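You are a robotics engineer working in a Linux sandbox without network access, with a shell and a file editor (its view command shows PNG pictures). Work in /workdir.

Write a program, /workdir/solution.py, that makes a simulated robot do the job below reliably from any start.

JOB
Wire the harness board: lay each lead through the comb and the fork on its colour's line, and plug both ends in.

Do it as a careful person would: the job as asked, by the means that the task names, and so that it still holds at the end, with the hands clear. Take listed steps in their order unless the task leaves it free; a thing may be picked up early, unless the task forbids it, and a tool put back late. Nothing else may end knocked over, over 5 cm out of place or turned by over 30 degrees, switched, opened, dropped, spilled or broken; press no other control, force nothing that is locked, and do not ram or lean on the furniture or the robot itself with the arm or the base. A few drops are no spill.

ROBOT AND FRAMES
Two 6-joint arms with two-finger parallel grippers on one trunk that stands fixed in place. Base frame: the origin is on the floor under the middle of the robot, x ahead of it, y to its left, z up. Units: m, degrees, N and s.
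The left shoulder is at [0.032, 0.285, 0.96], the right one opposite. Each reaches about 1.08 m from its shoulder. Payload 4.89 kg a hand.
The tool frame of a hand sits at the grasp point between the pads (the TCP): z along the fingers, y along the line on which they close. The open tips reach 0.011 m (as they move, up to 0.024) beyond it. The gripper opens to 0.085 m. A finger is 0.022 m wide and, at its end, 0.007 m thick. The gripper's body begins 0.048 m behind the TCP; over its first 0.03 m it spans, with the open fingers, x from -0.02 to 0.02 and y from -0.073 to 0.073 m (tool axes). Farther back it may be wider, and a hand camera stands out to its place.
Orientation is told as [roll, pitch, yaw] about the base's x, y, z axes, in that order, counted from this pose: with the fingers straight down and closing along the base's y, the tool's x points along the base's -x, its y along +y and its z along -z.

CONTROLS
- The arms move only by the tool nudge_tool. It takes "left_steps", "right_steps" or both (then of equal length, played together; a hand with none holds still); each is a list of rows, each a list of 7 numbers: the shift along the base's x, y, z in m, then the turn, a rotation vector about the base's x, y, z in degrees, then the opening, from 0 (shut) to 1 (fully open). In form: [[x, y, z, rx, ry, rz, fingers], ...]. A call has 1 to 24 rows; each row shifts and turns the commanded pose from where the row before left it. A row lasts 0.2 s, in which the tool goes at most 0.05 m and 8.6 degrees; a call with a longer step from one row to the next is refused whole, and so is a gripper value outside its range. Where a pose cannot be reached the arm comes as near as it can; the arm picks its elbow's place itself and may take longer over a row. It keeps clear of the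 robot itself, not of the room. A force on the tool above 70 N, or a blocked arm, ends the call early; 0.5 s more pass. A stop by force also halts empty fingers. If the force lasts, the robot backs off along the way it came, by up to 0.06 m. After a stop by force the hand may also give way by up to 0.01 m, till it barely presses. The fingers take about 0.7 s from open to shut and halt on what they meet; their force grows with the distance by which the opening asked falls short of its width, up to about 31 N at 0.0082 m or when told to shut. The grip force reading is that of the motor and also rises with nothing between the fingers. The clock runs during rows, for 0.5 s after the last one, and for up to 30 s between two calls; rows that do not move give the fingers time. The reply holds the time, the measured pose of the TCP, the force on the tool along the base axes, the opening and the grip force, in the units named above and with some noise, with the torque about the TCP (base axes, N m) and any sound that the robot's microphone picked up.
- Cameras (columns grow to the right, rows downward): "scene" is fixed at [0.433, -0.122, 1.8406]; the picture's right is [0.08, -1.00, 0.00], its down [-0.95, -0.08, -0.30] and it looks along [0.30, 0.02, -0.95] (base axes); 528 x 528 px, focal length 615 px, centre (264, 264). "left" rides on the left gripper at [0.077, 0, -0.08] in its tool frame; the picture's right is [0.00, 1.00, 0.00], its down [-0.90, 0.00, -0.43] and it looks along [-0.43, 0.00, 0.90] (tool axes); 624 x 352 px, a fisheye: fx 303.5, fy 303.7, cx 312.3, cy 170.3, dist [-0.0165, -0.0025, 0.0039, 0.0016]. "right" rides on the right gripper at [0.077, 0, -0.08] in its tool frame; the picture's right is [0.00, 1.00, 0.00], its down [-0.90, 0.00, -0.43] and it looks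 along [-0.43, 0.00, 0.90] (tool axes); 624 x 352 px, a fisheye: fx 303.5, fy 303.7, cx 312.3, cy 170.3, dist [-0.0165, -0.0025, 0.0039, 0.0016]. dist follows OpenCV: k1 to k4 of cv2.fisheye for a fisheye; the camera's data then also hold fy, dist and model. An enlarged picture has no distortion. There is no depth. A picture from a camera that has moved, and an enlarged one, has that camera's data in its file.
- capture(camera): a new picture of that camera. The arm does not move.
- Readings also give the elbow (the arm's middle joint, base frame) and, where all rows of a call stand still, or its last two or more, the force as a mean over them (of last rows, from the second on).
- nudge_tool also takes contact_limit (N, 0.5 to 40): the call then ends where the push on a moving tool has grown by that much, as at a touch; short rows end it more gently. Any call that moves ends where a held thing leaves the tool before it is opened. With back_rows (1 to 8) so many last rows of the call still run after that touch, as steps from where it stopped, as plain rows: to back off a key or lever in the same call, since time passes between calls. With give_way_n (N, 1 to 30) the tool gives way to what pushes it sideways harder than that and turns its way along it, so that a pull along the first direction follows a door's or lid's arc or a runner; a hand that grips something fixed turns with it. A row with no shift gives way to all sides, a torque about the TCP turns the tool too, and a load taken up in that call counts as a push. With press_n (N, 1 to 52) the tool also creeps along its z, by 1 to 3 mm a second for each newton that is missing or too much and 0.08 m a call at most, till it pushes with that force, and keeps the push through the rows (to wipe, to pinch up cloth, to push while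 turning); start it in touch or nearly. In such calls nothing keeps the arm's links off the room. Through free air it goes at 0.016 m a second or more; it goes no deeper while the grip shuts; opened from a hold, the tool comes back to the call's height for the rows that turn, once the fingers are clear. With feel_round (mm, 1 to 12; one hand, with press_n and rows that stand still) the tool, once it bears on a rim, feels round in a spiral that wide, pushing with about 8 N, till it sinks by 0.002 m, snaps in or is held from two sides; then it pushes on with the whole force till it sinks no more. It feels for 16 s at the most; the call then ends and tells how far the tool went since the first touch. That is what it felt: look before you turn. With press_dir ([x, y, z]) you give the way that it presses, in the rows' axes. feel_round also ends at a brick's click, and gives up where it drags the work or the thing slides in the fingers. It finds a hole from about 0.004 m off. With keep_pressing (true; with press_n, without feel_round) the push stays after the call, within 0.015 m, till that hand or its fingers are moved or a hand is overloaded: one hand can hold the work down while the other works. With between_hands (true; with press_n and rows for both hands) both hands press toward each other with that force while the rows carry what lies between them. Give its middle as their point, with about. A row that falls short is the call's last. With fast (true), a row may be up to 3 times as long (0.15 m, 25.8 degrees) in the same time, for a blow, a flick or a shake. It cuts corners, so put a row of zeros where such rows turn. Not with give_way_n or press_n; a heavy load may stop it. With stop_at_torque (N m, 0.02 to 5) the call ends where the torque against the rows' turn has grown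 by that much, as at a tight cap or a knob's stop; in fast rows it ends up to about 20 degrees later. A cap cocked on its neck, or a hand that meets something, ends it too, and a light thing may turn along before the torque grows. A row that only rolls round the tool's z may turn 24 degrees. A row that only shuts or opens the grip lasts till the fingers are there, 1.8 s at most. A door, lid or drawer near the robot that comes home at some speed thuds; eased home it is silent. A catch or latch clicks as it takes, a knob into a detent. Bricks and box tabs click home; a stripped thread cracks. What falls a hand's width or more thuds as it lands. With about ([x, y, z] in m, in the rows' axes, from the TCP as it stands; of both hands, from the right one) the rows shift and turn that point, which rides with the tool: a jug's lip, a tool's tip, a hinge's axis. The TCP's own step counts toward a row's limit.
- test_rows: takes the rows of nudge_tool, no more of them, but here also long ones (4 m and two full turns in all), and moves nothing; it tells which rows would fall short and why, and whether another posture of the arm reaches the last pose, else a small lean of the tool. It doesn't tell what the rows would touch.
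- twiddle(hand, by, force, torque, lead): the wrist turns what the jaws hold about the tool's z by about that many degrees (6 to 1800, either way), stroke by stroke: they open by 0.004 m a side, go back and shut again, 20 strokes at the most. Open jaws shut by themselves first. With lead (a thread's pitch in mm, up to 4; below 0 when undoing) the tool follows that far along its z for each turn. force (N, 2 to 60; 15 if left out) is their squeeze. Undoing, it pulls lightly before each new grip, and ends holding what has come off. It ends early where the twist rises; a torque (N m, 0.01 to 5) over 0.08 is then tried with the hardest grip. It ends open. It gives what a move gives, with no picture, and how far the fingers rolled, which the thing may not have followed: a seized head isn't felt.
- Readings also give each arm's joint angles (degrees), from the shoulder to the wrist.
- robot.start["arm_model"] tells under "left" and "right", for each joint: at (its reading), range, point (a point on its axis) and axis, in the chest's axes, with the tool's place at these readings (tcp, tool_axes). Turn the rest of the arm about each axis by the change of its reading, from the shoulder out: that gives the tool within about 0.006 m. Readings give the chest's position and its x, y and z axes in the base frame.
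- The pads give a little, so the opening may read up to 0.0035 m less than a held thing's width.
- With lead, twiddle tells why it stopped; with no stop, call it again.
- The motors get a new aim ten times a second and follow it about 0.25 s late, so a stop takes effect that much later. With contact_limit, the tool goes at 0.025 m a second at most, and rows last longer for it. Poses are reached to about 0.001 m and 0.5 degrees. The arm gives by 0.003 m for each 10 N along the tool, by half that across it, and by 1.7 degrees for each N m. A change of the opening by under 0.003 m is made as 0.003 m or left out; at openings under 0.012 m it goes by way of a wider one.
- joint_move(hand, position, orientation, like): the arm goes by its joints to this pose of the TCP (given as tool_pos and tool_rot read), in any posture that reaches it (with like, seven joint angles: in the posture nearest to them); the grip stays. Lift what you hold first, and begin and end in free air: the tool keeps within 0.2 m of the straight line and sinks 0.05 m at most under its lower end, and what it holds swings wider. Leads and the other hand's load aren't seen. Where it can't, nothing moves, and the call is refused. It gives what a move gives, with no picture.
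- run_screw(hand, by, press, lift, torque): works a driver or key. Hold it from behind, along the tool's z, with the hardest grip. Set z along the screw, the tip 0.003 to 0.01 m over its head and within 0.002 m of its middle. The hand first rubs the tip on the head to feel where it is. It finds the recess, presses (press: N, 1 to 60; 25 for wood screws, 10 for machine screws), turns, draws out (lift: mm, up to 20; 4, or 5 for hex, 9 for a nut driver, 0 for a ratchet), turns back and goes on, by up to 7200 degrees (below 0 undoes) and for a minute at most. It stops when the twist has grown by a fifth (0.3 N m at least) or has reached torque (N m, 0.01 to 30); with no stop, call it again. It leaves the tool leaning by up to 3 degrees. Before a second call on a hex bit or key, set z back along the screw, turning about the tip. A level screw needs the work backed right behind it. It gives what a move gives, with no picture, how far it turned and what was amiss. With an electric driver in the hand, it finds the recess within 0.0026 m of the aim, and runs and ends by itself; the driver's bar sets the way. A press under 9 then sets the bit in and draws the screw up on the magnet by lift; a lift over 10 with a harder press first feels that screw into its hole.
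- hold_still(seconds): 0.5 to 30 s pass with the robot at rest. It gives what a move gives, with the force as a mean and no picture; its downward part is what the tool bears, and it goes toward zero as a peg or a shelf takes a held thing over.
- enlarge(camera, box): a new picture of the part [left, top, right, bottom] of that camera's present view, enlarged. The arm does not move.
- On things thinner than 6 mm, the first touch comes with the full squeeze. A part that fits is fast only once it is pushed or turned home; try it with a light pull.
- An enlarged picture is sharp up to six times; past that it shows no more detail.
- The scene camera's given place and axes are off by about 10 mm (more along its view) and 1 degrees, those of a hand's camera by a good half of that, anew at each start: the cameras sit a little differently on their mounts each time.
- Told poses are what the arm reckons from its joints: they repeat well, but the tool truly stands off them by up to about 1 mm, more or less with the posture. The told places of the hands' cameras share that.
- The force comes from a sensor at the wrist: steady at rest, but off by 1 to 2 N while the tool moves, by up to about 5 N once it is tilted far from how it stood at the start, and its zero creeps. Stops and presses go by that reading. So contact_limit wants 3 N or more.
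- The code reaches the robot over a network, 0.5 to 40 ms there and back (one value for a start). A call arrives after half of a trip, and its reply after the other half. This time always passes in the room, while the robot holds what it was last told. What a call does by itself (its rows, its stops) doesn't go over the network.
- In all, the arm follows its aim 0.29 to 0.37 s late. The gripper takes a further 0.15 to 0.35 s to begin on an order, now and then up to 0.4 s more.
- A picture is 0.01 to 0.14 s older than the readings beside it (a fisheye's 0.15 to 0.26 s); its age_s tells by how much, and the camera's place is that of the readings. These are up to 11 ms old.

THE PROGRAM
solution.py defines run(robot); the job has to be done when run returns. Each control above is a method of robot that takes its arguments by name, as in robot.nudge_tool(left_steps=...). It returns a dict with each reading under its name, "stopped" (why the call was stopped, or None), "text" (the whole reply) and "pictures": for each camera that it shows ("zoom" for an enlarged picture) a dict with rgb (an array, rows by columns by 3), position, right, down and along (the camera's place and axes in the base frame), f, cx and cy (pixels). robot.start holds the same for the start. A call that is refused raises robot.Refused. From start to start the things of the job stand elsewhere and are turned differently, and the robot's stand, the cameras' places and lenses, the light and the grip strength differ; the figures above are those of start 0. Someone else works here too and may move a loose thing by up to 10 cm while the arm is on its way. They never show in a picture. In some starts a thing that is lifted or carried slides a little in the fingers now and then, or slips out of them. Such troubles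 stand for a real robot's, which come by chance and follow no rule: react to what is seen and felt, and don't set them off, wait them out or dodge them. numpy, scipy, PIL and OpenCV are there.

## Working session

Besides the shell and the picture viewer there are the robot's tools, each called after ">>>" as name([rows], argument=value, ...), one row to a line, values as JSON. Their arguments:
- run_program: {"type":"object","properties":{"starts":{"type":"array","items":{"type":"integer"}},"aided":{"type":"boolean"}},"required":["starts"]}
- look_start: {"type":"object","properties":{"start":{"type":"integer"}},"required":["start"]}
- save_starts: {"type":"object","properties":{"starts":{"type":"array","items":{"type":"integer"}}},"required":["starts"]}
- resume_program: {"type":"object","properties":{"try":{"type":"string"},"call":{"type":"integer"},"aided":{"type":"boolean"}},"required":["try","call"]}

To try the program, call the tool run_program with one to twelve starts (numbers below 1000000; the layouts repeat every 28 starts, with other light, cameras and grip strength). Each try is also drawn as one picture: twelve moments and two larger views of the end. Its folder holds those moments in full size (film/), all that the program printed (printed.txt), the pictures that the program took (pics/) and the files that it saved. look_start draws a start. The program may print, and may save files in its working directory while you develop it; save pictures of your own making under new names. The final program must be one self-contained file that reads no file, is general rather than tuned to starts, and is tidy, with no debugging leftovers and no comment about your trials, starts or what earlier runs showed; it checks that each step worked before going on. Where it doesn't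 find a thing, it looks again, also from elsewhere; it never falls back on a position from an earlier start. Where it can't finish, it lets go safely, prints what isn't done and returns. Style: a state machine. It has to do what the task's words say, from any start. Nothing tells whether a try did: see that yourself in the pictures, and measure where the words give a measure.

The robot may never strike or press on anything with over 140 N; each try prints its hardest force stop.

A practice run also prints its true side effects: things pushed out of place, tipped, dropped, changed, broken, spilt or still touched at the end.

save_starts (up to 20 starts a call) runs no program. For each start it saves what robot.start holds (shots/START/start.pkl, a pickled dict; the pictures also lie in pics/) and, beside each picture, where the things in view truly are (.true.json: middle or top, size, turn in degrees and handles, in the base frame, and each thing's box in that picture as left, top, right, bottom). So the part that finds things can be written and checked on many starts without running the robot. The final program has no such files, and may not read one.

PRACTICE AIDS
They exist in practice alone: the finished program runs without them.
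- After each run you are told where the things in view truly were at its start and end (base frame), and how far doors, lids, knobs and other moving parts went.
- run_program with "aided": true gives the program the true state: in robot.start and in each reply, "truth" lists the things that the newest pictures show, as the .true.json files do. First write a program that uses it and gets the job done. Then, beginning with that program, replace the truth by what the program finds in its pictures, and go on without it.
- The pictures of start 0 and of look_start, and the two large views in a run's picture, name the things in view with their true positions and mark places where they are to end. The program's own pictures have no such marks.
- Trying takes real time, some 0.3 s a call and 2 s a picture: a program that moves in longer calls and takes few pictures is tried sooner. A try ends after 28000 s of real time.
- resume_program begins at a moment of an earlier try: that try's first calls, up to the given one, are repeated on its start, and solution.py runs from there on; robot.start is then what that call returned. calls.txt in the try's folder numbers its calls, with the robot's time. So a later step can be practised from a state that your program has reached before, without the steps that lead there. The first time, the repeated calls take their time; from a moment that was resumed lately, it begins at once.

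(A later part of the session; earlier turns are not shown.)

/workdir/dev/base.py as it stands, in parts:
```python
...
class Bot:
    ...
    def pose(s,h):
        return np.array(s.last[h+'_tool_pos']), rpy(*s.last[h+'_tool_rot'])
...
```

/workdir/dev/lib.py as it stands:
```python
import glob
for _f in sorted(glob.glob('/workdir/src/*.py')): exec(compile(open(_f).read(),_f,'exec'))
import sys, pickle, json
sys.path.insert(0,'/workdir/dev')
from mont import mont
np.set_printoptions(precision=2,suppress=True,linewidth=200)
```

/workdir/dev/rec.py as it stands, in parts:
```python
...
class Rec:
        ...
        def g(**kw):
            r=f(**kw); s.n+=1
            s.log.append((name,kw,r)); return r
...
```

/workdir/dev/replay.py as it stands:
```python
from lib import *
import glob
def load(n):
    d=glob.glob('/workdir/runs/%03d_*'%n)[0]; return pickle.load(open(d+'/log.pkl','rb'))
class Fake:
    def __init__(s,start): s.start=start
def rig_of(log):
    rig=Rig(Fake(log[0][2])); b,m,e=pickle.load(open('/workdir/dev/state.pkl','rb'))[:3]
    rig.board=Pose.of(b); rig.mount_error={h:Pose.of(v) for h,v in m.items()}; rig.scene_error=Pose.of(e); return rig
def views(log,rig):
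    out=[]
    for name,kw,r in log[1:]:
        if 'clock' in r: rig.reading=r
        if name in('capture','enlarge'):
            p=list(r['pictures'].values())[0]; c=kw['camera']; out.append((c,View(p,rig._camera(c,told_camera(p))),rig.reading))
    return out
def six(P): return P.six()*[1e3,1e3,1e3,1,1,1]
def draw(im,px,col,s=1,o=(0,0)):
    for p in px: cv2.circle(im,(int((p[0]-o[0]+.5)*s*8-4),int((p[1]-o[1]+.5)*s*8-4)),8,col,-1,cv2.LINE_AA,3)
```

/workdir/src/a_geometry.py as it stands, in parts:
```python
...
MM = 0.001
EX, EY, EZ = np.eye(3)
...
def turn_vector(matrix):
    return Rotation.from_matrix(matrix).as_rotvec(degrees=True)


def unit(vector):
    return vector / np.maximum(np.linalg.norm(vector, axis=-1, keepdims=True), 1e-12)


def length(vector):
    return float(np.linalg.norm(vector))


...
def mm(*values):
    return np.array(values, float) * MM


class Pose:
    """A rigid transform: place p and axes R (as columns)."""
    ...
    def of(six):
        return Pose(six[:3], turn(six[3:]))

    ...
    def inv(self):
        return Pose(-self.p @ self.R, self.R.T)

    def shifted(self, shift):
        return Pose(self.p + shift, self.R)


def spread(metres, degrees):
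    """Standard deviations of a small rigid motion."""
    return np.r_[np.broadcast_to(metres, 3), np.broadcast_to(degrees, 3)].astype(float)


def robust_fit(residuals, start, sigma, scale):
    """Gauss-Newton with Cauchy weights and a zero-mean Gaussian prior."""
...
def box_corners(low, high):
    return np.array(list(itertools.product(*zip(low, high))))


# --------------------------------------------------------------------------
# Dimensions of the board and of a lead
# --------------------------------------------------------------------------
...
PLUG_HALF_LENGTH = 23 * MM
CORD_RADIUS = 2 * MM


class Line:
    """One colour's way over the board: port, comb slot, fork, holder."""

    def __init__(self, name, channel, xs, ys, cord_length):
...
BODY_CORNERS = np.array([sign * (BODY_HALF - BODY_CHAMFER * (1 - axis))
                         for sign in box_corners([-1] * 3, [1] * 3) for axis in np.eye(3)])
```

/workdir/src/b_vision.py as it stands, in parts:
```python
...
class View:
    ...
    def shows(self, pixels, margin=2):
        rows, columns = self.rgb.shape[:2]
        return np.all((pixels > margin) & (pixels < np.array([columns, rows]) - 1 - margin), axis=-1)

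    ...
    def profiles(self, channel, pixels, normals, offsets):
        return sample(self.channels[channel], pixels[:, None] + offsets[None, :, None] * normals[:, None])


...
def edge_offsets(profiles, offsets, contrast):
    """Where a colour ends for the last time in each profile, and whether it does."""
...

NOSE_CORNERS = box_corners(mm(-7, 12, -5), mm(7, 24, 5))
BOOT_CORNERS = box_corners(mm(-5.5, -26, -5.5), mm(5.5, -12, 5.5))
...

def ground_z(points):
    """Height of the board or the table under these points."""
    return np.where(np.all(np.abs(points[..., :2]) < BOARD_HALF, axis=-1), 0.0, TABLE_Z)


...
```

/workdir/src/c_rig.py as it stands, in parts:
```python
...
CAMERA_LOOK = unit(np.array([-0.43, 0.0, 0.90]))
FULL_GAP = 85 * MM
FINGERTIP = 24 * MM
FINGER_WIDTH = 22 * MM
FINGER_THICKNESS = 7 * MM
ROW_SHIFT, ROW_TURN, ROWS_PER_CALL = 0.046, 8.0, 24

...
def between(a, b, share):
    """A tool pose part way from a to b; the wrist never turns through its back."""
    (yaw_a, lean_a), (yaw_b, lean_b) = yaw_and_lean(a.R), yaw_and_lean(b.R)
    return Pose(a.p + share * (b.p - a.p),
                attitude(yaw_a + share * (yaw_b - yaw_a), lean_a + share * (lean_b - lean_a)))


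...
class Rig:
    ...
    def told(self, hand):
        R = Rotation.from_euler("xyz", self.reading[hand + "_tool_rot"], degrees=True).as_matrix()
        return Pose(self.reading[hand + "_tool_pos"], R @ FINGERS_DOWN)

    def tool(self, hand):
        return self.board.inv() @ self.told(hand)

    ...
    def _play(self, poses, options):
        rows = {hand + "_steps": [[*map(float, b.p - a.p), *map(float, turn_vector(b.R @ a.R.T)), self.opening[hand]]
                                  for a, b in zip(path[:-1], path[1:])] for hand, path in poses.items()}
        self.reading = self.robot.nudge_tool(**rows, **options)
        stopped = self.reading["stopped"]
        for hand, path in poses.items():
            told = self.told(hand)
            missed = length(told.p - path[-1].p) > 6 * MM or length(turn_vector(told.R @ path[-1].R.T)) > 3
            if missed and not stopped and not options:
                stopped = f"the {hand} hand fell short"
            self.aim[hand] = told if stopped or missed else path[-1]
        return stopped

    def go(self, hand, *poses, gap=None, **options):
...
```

View /workdir/view/a.png

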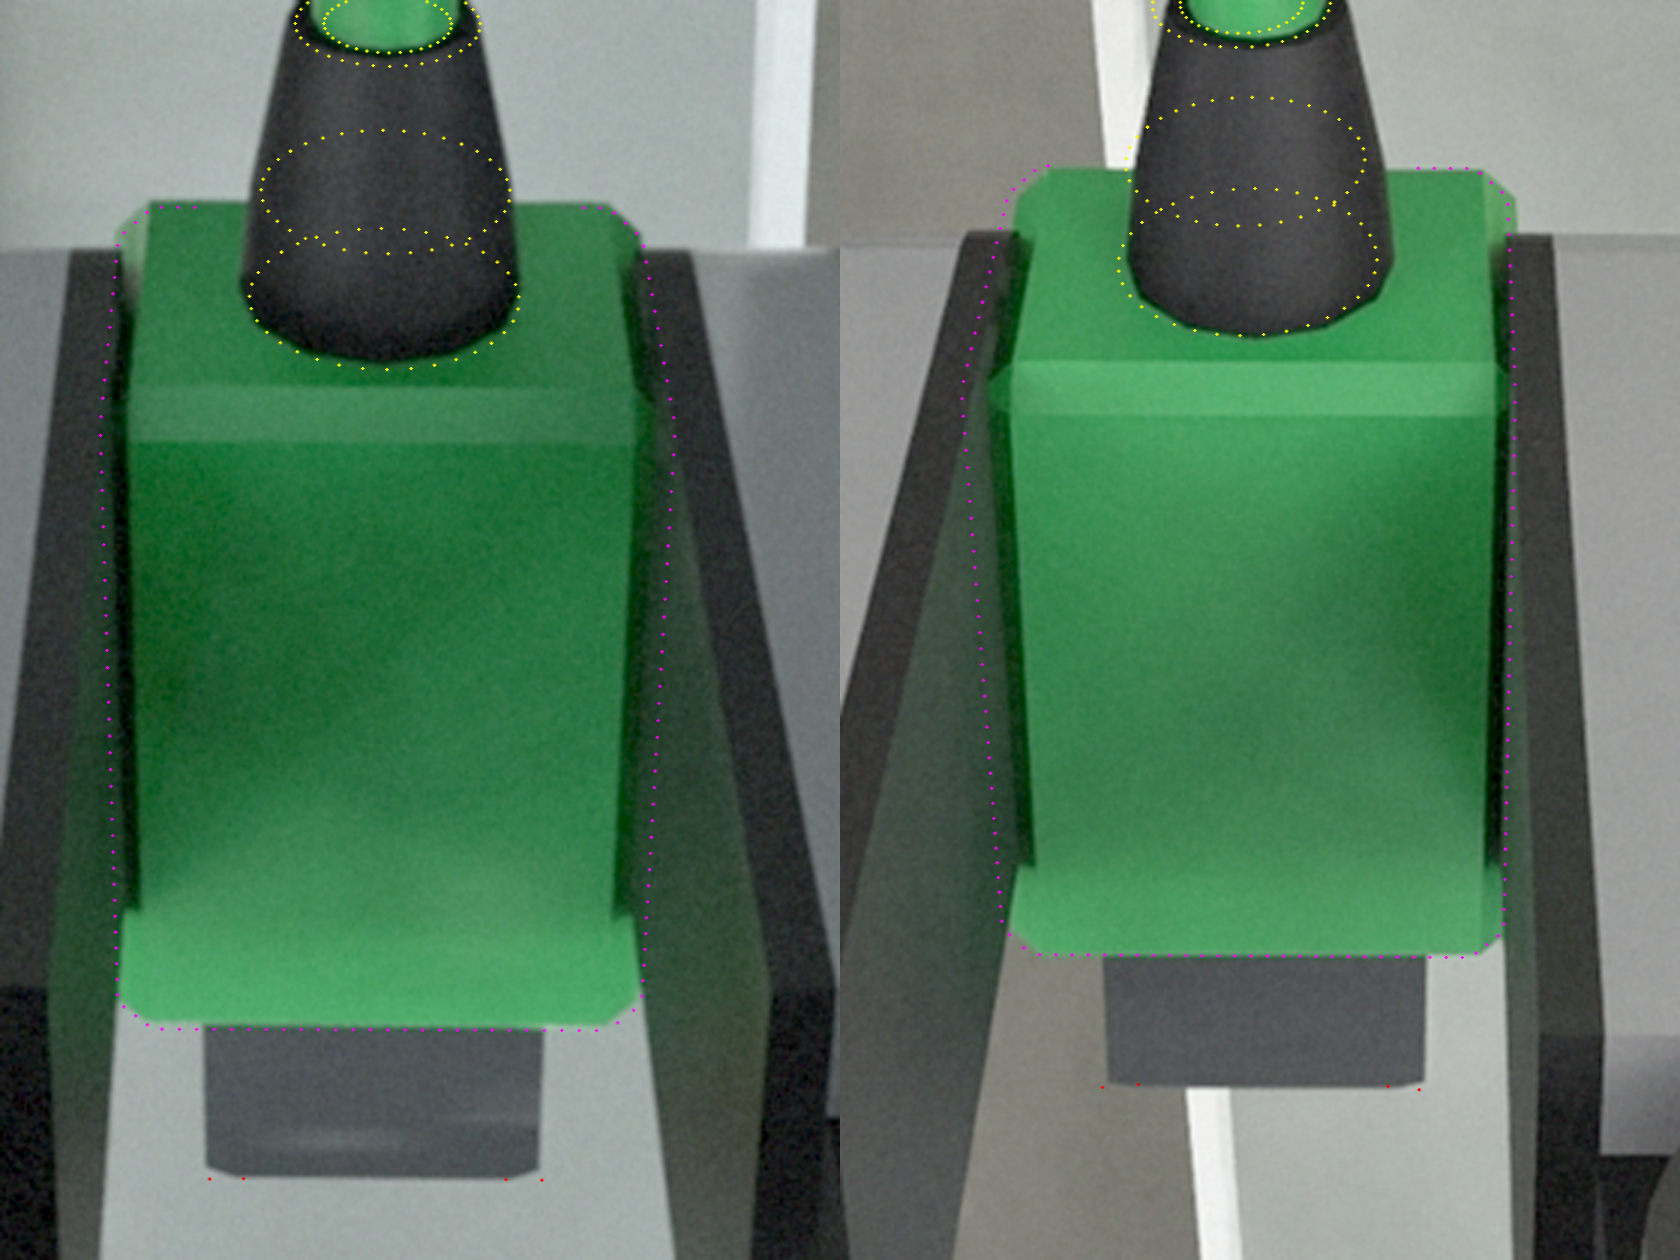

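```bash
cd /workdir; python3 - <<'EOF'
s=open('src/b_vision.py').read()
old=s[s.index('NOSE_CORNERS ='):s.index('def ground_z')]
new='''def ring(y, radius):
    angles = np.radians(np.arange(0, 360, 20))
    return np.column_stack([radius * np.cos(angles), np.full(len(angles), y), radius * np.sin(angles)])


NOSE_CORNERS = box_corners(mm(-6, 13, -4), mm(6, 22.5, 4))
BOOT_CORNERS = np.vstack([ring(y * MM, radius * MM) for y, radius in ((-13, 4.45), (-17, 4.15), (-23, 3.0))])
CORD_STUB = np.vstack([ring(y * MM, 2.15 * MM) for y in (-23, -40)])


def silhouette(view, plug, corners):
    """Points on a convex part's silhouette (plug frame) and their outward normals in the picture."""
    pixels = view.pixels(plug(corners))
    hull = ConvexHull(pixels).vertices
    spacing = max(2.5, 0.4 * MM * view.scale(plug.p))
    points, normals = [], []
    for i, j in zip(hull, np.roll(hull, -1)):
        edge = pixels[j] - pixels[i]
        count = max(1, round(length(edge) / spacing))
        points.append(corners[i] + np.outer((np.arange(count) + 0.5) / count, corners[j] - corners[i]))
        normals.append(np.tile(unit(np.array([edge[1], -edge[0]])), (count, 1)))
    return np.vstack(points), np.vstack(normals)


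def depth_inside(view, plug, corners, points):
    """How far (m) the points appear inside a convex part's silhouette."""
    planes = ConvexHull(view.pixels(plug(corners))).equations
    return -(view.pixels(plug(points)) @ planes[:, :2].T + planes[:, 2]).max(axis=1) / view.scale(plug.p)


def colour_outline(view, plug, tool):
    """Where the plug's colour ends in this view; the flanks that a tool's pads shade are left out."""
    points, normals = silhouette(view, plug, BODY_CORNERS)
    keep = np.ones(len(points), bool)
    if tool is not None:
        x, _, z = (tool.inv() @ plug)(points).T
        keep &= (np.abs(points[:, 0]) < 7.7 * MM) | (np.abs(x) > FINGER_WIDTH / 2 + MM) | (z > FINGERTIP - MM)
    toward_nose = unit(plug.inv()(view.camera.p))[1]
    parts = []
    if abs(toward_nose) > 0.15:
        near = NOSE_CORNERS if toward_nose > 0 else BOOT_CORNERS
        keep &= depth_inside(view, plug, near, points) < -0.8 * MM
        edge, outward = silhouette(view, plug, near)
        over_body = depth_inside(view, plug, BODY_CORNERS, edge) > 0.8 * MM
        parts.append((edge[over_body], -outward[over_body]))
    if toward_nose < -0.15:
        edge, outward = silhouette(view, plug, CORD_STUB)
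        over_boot = (edge[:, 1] > -23.1 * MM) & (np.abs(edge[:, 0]) < 1.5 * MM)
        parts.append((edge[over_boot], outward[over_boot]))
    points, normals = map(np.vstack, zip((points[keep], normals[keep]), *parts))
    shown = view.shows(view.pixels(plug(points)), 4)
    return points[shown], normals[shown]


def fit_plug(view, channel, start, sigma, reaches, tool=None):
    """The plug's pose fitted to the outline of its colour, and the share of the outline that fits."""
    x, share = np.zeros(6), 0.0
    scale = view.scale(start.p)
    for reach in reaches:
        plug = start @ Pose.of(x)
        points, normals = colour_outline(view, plug, tool)
        if len(points) < 12:
            return start, 0.0
        pixels = view.pixels(plug(points))
        offsets = np.arange(-reach * scale - 3, reach * scale + 3, 0.5)
        shift, found = edge_offsets(view.profiles(channel, pixels, normals, offsets), offsets, 18)
        if found.sum() < 12:
            return start, 0.0
        edge = pixels + normals * shift[:, None]

        def residuals(six):
            return ((view.pixels((start @ Pose.of(six))(points)) - edge) * normals).sum(axis=1)[found]

        x = robust_fit(residuals, x, sigma, max(1.0, 0.25 * reach * scale))
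        share = float((np.abs(residuals(x)) < max(1.0, 0.3 * MM * scale)).sum() / len(points))
    return start @ Pose.of(x), share


'''
s=s.replace(old,new)
open('src/b_vision.py','w').write(s)
s=open('src/c_rig.py').read()
s=s.replace('''FULL_GAP = 85 * MM
FINGERTIP = 24 * MM
FINGER_WIDTH = 22 * MM
FINGER_THICKNESS = 7 * MM
''','')
s=s.replace('''            missed = length(told.p - path[-1].p) > 6 * MM or length(turn_vector(told.R @ path[-1].R.T)) > 3
            if missed and not stopped and not options:
                stopped = f"the {hand} hand fell short"
            self.aim[hand] = told if stopped or missed else path[-1]
        return stopped
''','''            aim = self._nearest(path, told) if stopped else path[-1]
            if length(told.p - aim.p) > 15 * MM or length(turn_vector(told.R @ aim.R.T)) > 4:
                aim, stopped = told, stopped or f"the {hand} hand fell short"
            self.aim[hand] = aim
        return stopped

    @staticmethod
    def _nearest(path, pose):
        """The place on a path that lies nearest to the pose."""
        places = []
        for a, b in zip(path[:-1], path[1:]):
            share = (pose.p - a.p) @ (b.p - a.p) / max(length(b.p - a.p) ** 2, 1e-12)
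            places.append(between(a, b, float(np.clip(share, 0, 1))))
        return min(places, key=lambda place: length(place.p - pose.p) + MM * length(turn_vector(place.R @ pose.R.T)))
''')
open('src/c_rig.py','w').write(s)
s=open('src/a_geometry.py').read()
s=s.replace("CORD_RADIUS = 2 * MM\n","""CORD_RADIUS = 2 * MM
FULL_GAP = 85 * MM
FINGERTIP = 24 * MM
FINGER_WIDTH = 22 * MM
FINGER_THICKNESS = 7 * MM
""").replace("# Dimensions of the board and of a lead","# Dimensions of the board, a lead and a finger")
open('src/a_geometry.py','w').write(s)
EOF
cat > dev/t2.py <<'EOF'
from replay import *
log=load(6); rig=rig_of(log); V=views(log,rig)
GRIP = Pose(mm(-3, 0, 19.5), [[0, -1, 0], [-1, 0, 0], [0, 0, -1]])
for k in (11,12,15,17):
    c,v,rig.reading=V[k]; T=rig.tool(c)
    for d in ([0,0,0,0,0,0],[0,.002,.002,8,0,0],[0,-.002,-.002,-8,0,0]):
        t=time.time();P,sh=fit_plug(v,3,T@GRIP@Pose.of(d),spread(mm(.7,4,4),(10,.4,.4)),mm(3,2,1,.5,.3),T)
        print(k,six((T@GRIP).inv()@P),round(sh,2),round(time.time()-t,2))
for k in (9,10):
    c,v,rig.reading=V[k]; T=rig.tool(c); g=(T@GRIP).shifted(-.045*EZ)
    P,sh=fit_plug(v,3,g,spread(mm(5,5,2),(5,5,10)),mm(3,2,1,.5,.3)); print(P.p*1e3,turn_vector(g.R.T@P.R),sh)
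EOF
cd dev; python3 t2.py; cat ../runs/006_start0/calls.txt | tr '\n' ';'
```

```text
11 [ 0.11  0.25 -1.62 -0.03  0.33  0.04] 0.94 0.02
11 [-0.08  5.38 -5.56 13.92  0.32 -0.27] 0.4 0.02
11 [ 0.11  0.25 -1.62 -0.03  0.33  0.04] 0.94 0.02
12 [-0.31  0.64 -1.83 -0.17 -0.69 -0.36] 0.9 0.02
12 [-0.31  0.64 -1.83 -0.16 -0.69 -0.36] 0.9 0.02
12 [-0.31  0.64 -1.83 -0.17 -0.69 -0.36] 0.9 0.02
15 [ 0.34  0.42 -2.01  0.17  0.33  0.07] 0.93 0.02
15 [ 0.46  3.6  -2.3  16.43  0.25 -0.43] 0.43 0.02
15 [ 0.34  0.42 -2.    0.16  0.33  0.07] 0.93 0.02
17 [ 0.07  0.29 -1.62 -0.24  0.31  0.05] 0.87 0.02
17 [-0.15  2.38 -4.12  2.31  0.38  0.32] 0.62 0.02
17 [ 0.07  0.29 -1.62 -0.24  0.31  0.04] 0.87 0.02
[-134.    152.5    -4.44] [-0.91  0.16  1.36] 0.9045643153526971
[-148.3  -334.99   -4.49] [-1.04 -0.83 -1.86] 0.9259259259259259
1 2.7 s nudge_tool;2 2.8 s capture;3 6.7 s nudge_tool;4 6.7 s enlarge;5 6.8 s enlarge;6 9.0 s nudge_tool;7 9.0 s enlarge;8 9.2 s enlarge;9 13.0 s nudge_tool;10 13.0 s enlarge;11 13.2 s enlarge;12 16.2 s nudge_tool;13 16.2 s enlarge;14 16.3 s enlarge;15 21.6 s nudge_tool;16 21.6 s enlarge;17 21.7 s enlarge;18 23.4 s nudge_tool;19 25.0 s nudge_tool;20 27.1 s nudge_tool;21 27.1 s enlarge;22 27.2 s enlarge;23 27.3 s capture;24 27.3 s enlarge;25 30.2 s nudge_tool;26 30.3 s enlarge;27 30.4 s enlarge;28 31.3 s nudge_tool;29 32.8 s nudge_tool;30 34.1 s nudge_tool;31 35.4 s nudge_tool;32 36.8 s nudge_tool;33 38.1 s nudge_tool;34 39.4 s nudge_tool;35 40.7 s nudge_tool;36 40.8 s enlarge;
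```

```bash
cd /workdir; ls -la . src dev runs; cat src/a_geometry.py
```

```text
.:
total 72
drwxr-xr-x  9 agent agent  4096 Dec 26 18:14 .
drwxr-xr-x 22 root  root   4096 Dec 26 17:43 ..
drwxr-xr-x  2 agent agent  4096 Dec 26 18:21 dev
drwxr-xr-x  2 agent agent  4096 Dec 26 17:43 pics
drwxr-xr-x  6 agent agent  4096 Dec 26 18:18 runs
drwxr-xr-x 32 agent agent  4096 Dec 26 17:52 shots
-rw-r--r--  1 agent agent 36101 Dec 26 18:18 solution.py
drwxr-xr-x  2 agent agent  4096 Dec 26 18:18 src
drwxr-xr-x  3 agent agent  4096 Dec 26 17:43 start0
drwxr-xr-x  2 agent agent  4096 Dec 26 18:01 view

dev:
total 2204
drwxr-xr-x 2 agent agent    4096 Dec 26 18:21 .
drwxr-xr-x 9 agent agent    4096 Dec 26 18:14 ..
-rw-r--r-- 1 agent agent     402 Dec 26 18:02 ba0.pkl
-rw-r--r-- 1 agent agent    4896 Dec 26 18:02 ba0.py
-rw-r--r-- 1 agent agent    2188 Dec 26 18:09 ba1.pkl
-rw-r--r-- 1 agent agent    5986 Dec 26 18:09 ba1.py
-rw-r--r-- 1 agent agent    1794 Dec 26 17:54 base.py
-rw-r--r-- 1 agent agent    1578 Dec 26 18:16 boards.pkl
-rw-r--r-- 1 agent agent    1617 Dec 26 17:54 e1.py
-rw-r--r-- 1 agent agent    2026 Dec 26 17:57 e2.py
-rw-r--r-- 1 agent agent    2790 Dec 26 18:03 e3.py
-rw-r--r-- 1 agent agent     245 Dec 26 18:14 lib.py
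-rw-r--r-- 1 agent agent     675 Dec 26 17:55 mont.py
-rw-r--r-- 1 agent agent    2228 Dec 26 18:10 ov.py
-rw-r--r-- 1 agent agent     577 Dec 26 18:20 pics.py
-rw-r--r-- 1 agent agent     650 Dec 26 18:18 rec.py
-rw-r--r-- 1 agent agent     884 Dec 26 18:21 replay.py
-rw-r--r-- 1 agent agent     362 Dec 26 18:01 show.py
-rw-r--r-- 1 agent agent 2157931 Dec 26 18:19 state.pkl
-rw-r--r-- 1 agent agent    1162 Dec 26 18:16 t1.py
-rw-r--r-- 1 agent agent     650 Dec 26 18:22 t2.py
-rw-r--r-- 1 agent agent    2224 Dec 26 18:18 x1.py
-rw-r--r-- 1 agent agent    2026 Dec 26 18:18 x_common.py

runs:
total 24
drwxr-xr-x 6 agent agent 4096 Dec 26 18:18 .
drwxr-xr-x 9 agent agent 4096 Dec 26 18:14 ..
drwxr-xr-x 4 agent agent 4096 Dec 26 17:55 003_start0
drwxr-xr-x 4 agent agent 4096 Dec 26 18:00 004_start0
drwxr-xr-x 4 agent agent 4096 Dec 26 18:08 005_start0
drwxr-xr-x 4 agent agent 4096 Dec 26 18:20 006_start0

src:
total 44
drwxr-xr-x 2 agent agent  4096 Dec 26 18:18 .
drwxr-xr-x 9 agent agent  4096 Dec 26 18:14 ..
-rw-r--r-- 1 agent agent  7275 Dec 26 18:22 a_geometry.py
-rw-r--r-- 1 agent agent 17796 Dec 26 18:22 b_vision.py
-rw-r--r-- 1 agent agent  7955 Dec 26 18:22 c_rig.py
"""Wires the harness board with two arms.

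The board is found with the scene camera and then serves as the target on which
all three cameras are calibrated.  Each lead is taken by both plugs, plugged into
the junction, laid through the comb and its fork, and plugged into its holder.

Board frame: origin in the middle of the board's top face, y along the board
toward the junction, x across it toward the red line, z up.
Plug frame: origin in the middle of the body, y toward the nose, z through the
wide faces.  Lengths are in metres and angles in degrees.
"""
import itertools
import math
import time

import cv2
import numpy as np
from scipy import ndimage
from scipy.optimize import least_squares
from scipy.spatial import ConvexHull
from scipy.spatial.transform import Rotation

MM = 0.001
EX, EY, EZ = np.eye(3)


# --------------------------------------------------------------------------
# Geometry
# --------------------------------------------------------------------------

def turn(vector):
    """Rotation matrix of a rotation vector in degrees."""
    return Rotation.from_rotvec(vector, degrees=True).as_matrix()


def turn_vector(matrix):
    return Rotation.from_matrix(matrix).as_rotvec(degrees=True)


def unit(vector):
    return vector / np.maximum(np.linalg.norm(vector, axis=-1, keepdims=True), 1e-12)


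def length(vector):
    return float(np.linalg.norm(vector))


def bearing(vector):
    return math.degrees(math.atan2(vector[1], vector[0]))


def wrap(angle):
    return (angle + 180.0) % 360.0 - 180.0


def mm(*values):
    return np.array(values, float) * MM


class Pose:
    """A rigid transform: place p and axes R (as columns)."""

    def __init__(self, p=(0.0, 0.0, 0.0), R=np.eye(3)):
        self.p, self.R = np.array(p, float), np.array(R, float)

    @staticmethod
    def of(six):
        return Pose(six[:3], turn(six[3:]))

    def six(self):
        return np.r_[self.p, turn_vector(self.R)]

    def __matmul__(self, other):
        return Pose(self(other.p), self.R @ other.R)

    def __call__(self, points):
        return np.asarray(points) @ self.R.T + self.p

    def inv(self):
        return Pose(-self.p @ self.R, self.R.T)

    def shifted(self, shift):
        return Pose(self.p + shift, self.R)


def spread(metres, degrees):
    """Standard deviations of a small rigid motion."""
    return np.r_[np.broadcast_to(metres, 3), np.broadcast_to(degrees, 3)].astype(float)


def robust_fit(residuals, start, sigma, scale):
    """Gauss-Newton with Cauchy weights and a zero-mean Gaussian prior."""
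    x = np.array(start, float)
    steps = np.diag(sigma * 1e-3)
    for _ in range(5):
        r = residuals(x)
        J = np.column_stack([(residuals(x + step) - r) / 1e-3 for step in steps])
        weight = 1.0 / (scale ** 2 + r ** 2)
        x -= sigma * np.linalg.solve(J.T @ (J * weight[:, None]) + np.eye(len(x)),
                                     J.T @ (weight * r) + x / sigma)
    return x


def box_corners(low, high):
    return np.array(list(itertools.product(*zip(low, high))))


# --------------------------------------------------------------------------
# Dimensions of the board, a lead and a finger
# --------------------------------------------------------------------------

BENCH_HEIGHTS = (0.55, 0.95)
BOARD_HALF = mm(95, 309.3)
TABLE_Z = -12 * MM
JUNCTION_BOX = (mm(-79, 254, 0), mm(79, 296, 38))
PORT_Z = 20 * MM
COMB_Y = 74.7 * MM
SLOT_PITCH = 18 * MM
PIN_HEIGHT = 42 * MM
PIN_RADIUS = 2.5 * MM
BODY_HALF = mm(9, 13, 7)
BODY_CHAMFER = 1.2 * MM
NOSE_LENGTH = 10 * MM
PLUG_HALF_LENGTH = 23 * MM
CORD_RADIUS = 2 * MM
FULL_GAP = 85 * MM
FINGERTIP = 24 * MM
FINGER_WIDTH = 22 * MM
FINGER_THICKNESS = 7 * MM


class Line:
    """One colour's way over the board: port, comb slot, fork, holder."""

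    def __init__(self, name, channel, xs, ys, cord_length):
        port_x, slot_x, fork_x, holder_x = mm(*xs)
        fork_y, bend_y, holder_y = mm(*ys)
        self.name, self.channel, self.cord_length = name, channel, cord_length
        self.comb = np.array([slot_x, COMB_Y, 0.0])
        self.fork = np.array([fork_x, fork_y, 0.0])
        self.mouth = {"junction": Pose([port_x, JUNCTION_BOX[0][1], PORT_Z]),
                      "holder": Pose([holder_x, holder_y, PORT_Z], turn(180 * EZ))}
        self.label = np.array([port_x, 273.4 * MM, JUNCTION_BOX[1][2]])
        self.holder_box = (np.array([holder_x, holder_y, 0.0]) + mm(-16, -32, 0),
                           np.array([holder_x, holder_y, 0.0]) + mm(16, 0, 36))
        self.holder = np.mean(self.holder_box, axis=0)
        self.printed = np.array([(x, y, 0.0) for x, y in (
            (port_x, JUNCTION_BOX[0][1]), (port_x, 189.4 * MM), (slot_x, COMB_Y + 35 * MM),
            (slot_x, COMB_Y - 30 * MM), (fork_x, fork_y + 30 * MM), (fork_x, fork_y - 30 * MM),
            (holder_x, bend_y), (holder_x, holder_y))])

    def seat(self, end):
        """Pose of a plug that is home at this end."""
        return self.mouth[end] @ Pose(-BODY_HALF[1] * EY)


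LINES = [Line("red", 0, (60, 27, 62, 68), (-45.0, -140, -189.9), 0.443),
         Line("blue", 1, (20, 9, 20, 23), (-109.6, -215, -264.3), 0.518),
         Line("yellow", 2, (-20, -9, -20, -23), (-109.6, -215, -264.3), 0.518),
         Line("green", 3, (-60, -27, -62, -68), (-45.0, -140, -189.9), 0.443)]
LIGHT, DARK = 4, 5
PINS = np.unique(np.round([slot + side * SLOT_PITCH / 2 * EX for line in LINES
                           for slot in (line.comb, line.fork) for side in (-1, 1)], 6), axis=0)
BLOCKS = [JUNCTION_BOX] + [line.holder_box for line in LINES]


def along_polyline(corners, spacing, margin=0.0):
    """Evenly spaced points on a polyline, away from its corners, and their tangents."""
    points, tangents = [], []
    for a, b in zip(corners[:-1], corners[1:]):
        span = length(b - a)
        for s in np.linspace(margin, span - margin, max(2, round(span / spacing))):
            points.append(a + unit(b - a) * s)
            tangents.append(unit(b - a))
    return np.array(points), np.array(tangents)


def rectangle(middle, u, v):
    return np.array([middle + a * u + b * v for a, b in ((-1, -1), (1, -1), (1, 1), (-1, 1), (-1, -1))])


class Marks:
    """Sample points of one printed stripe or edge of the board."""

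    def __init__(self, corners, spacing, margin, channel, width, facing=EZ):
        self.points, self.tangents = along_polyline(corners, spacing, margin)
        self.channel, self.width, self.facing = channel, width, facing


def board_marks():
    marks = [Marks(rectangle(np.zeros(3), 89 * MM * EX, 303.25 * MM * EY), 12 * MM, 8 * MM, DARK, 0.5 * MM)]
    for line in LINES:
        marks.append(Marks(line.printed, 7 * MM, 7 * MM, line.channel, 2.4 * MM))
        marks.append(Marks(rectangle(line.label, 15.15 * MM * EX, 15.15 * MM * EY),
                           5 * MM, 5 * MM, line.channel, None))
        for mouth in line.mouth.values():
            marks.append(Marks(rectangle(mouth.p, 7 * MM * EX, 5 * MM * EZ), 2 * MM, 1.5 * MM,
                               LIGHT, 0.8 * MM, -mouth.R[:, 1]))
    return marks


MARKS = board_marks()
BODY_CORNERS = np.array([sign * (BODY_HALF - BODY_CHAMFER * (1 - axis))
                         for sign in box_corners([-1] * 3, [1] * 3) for axis in np.eye(3)])
```

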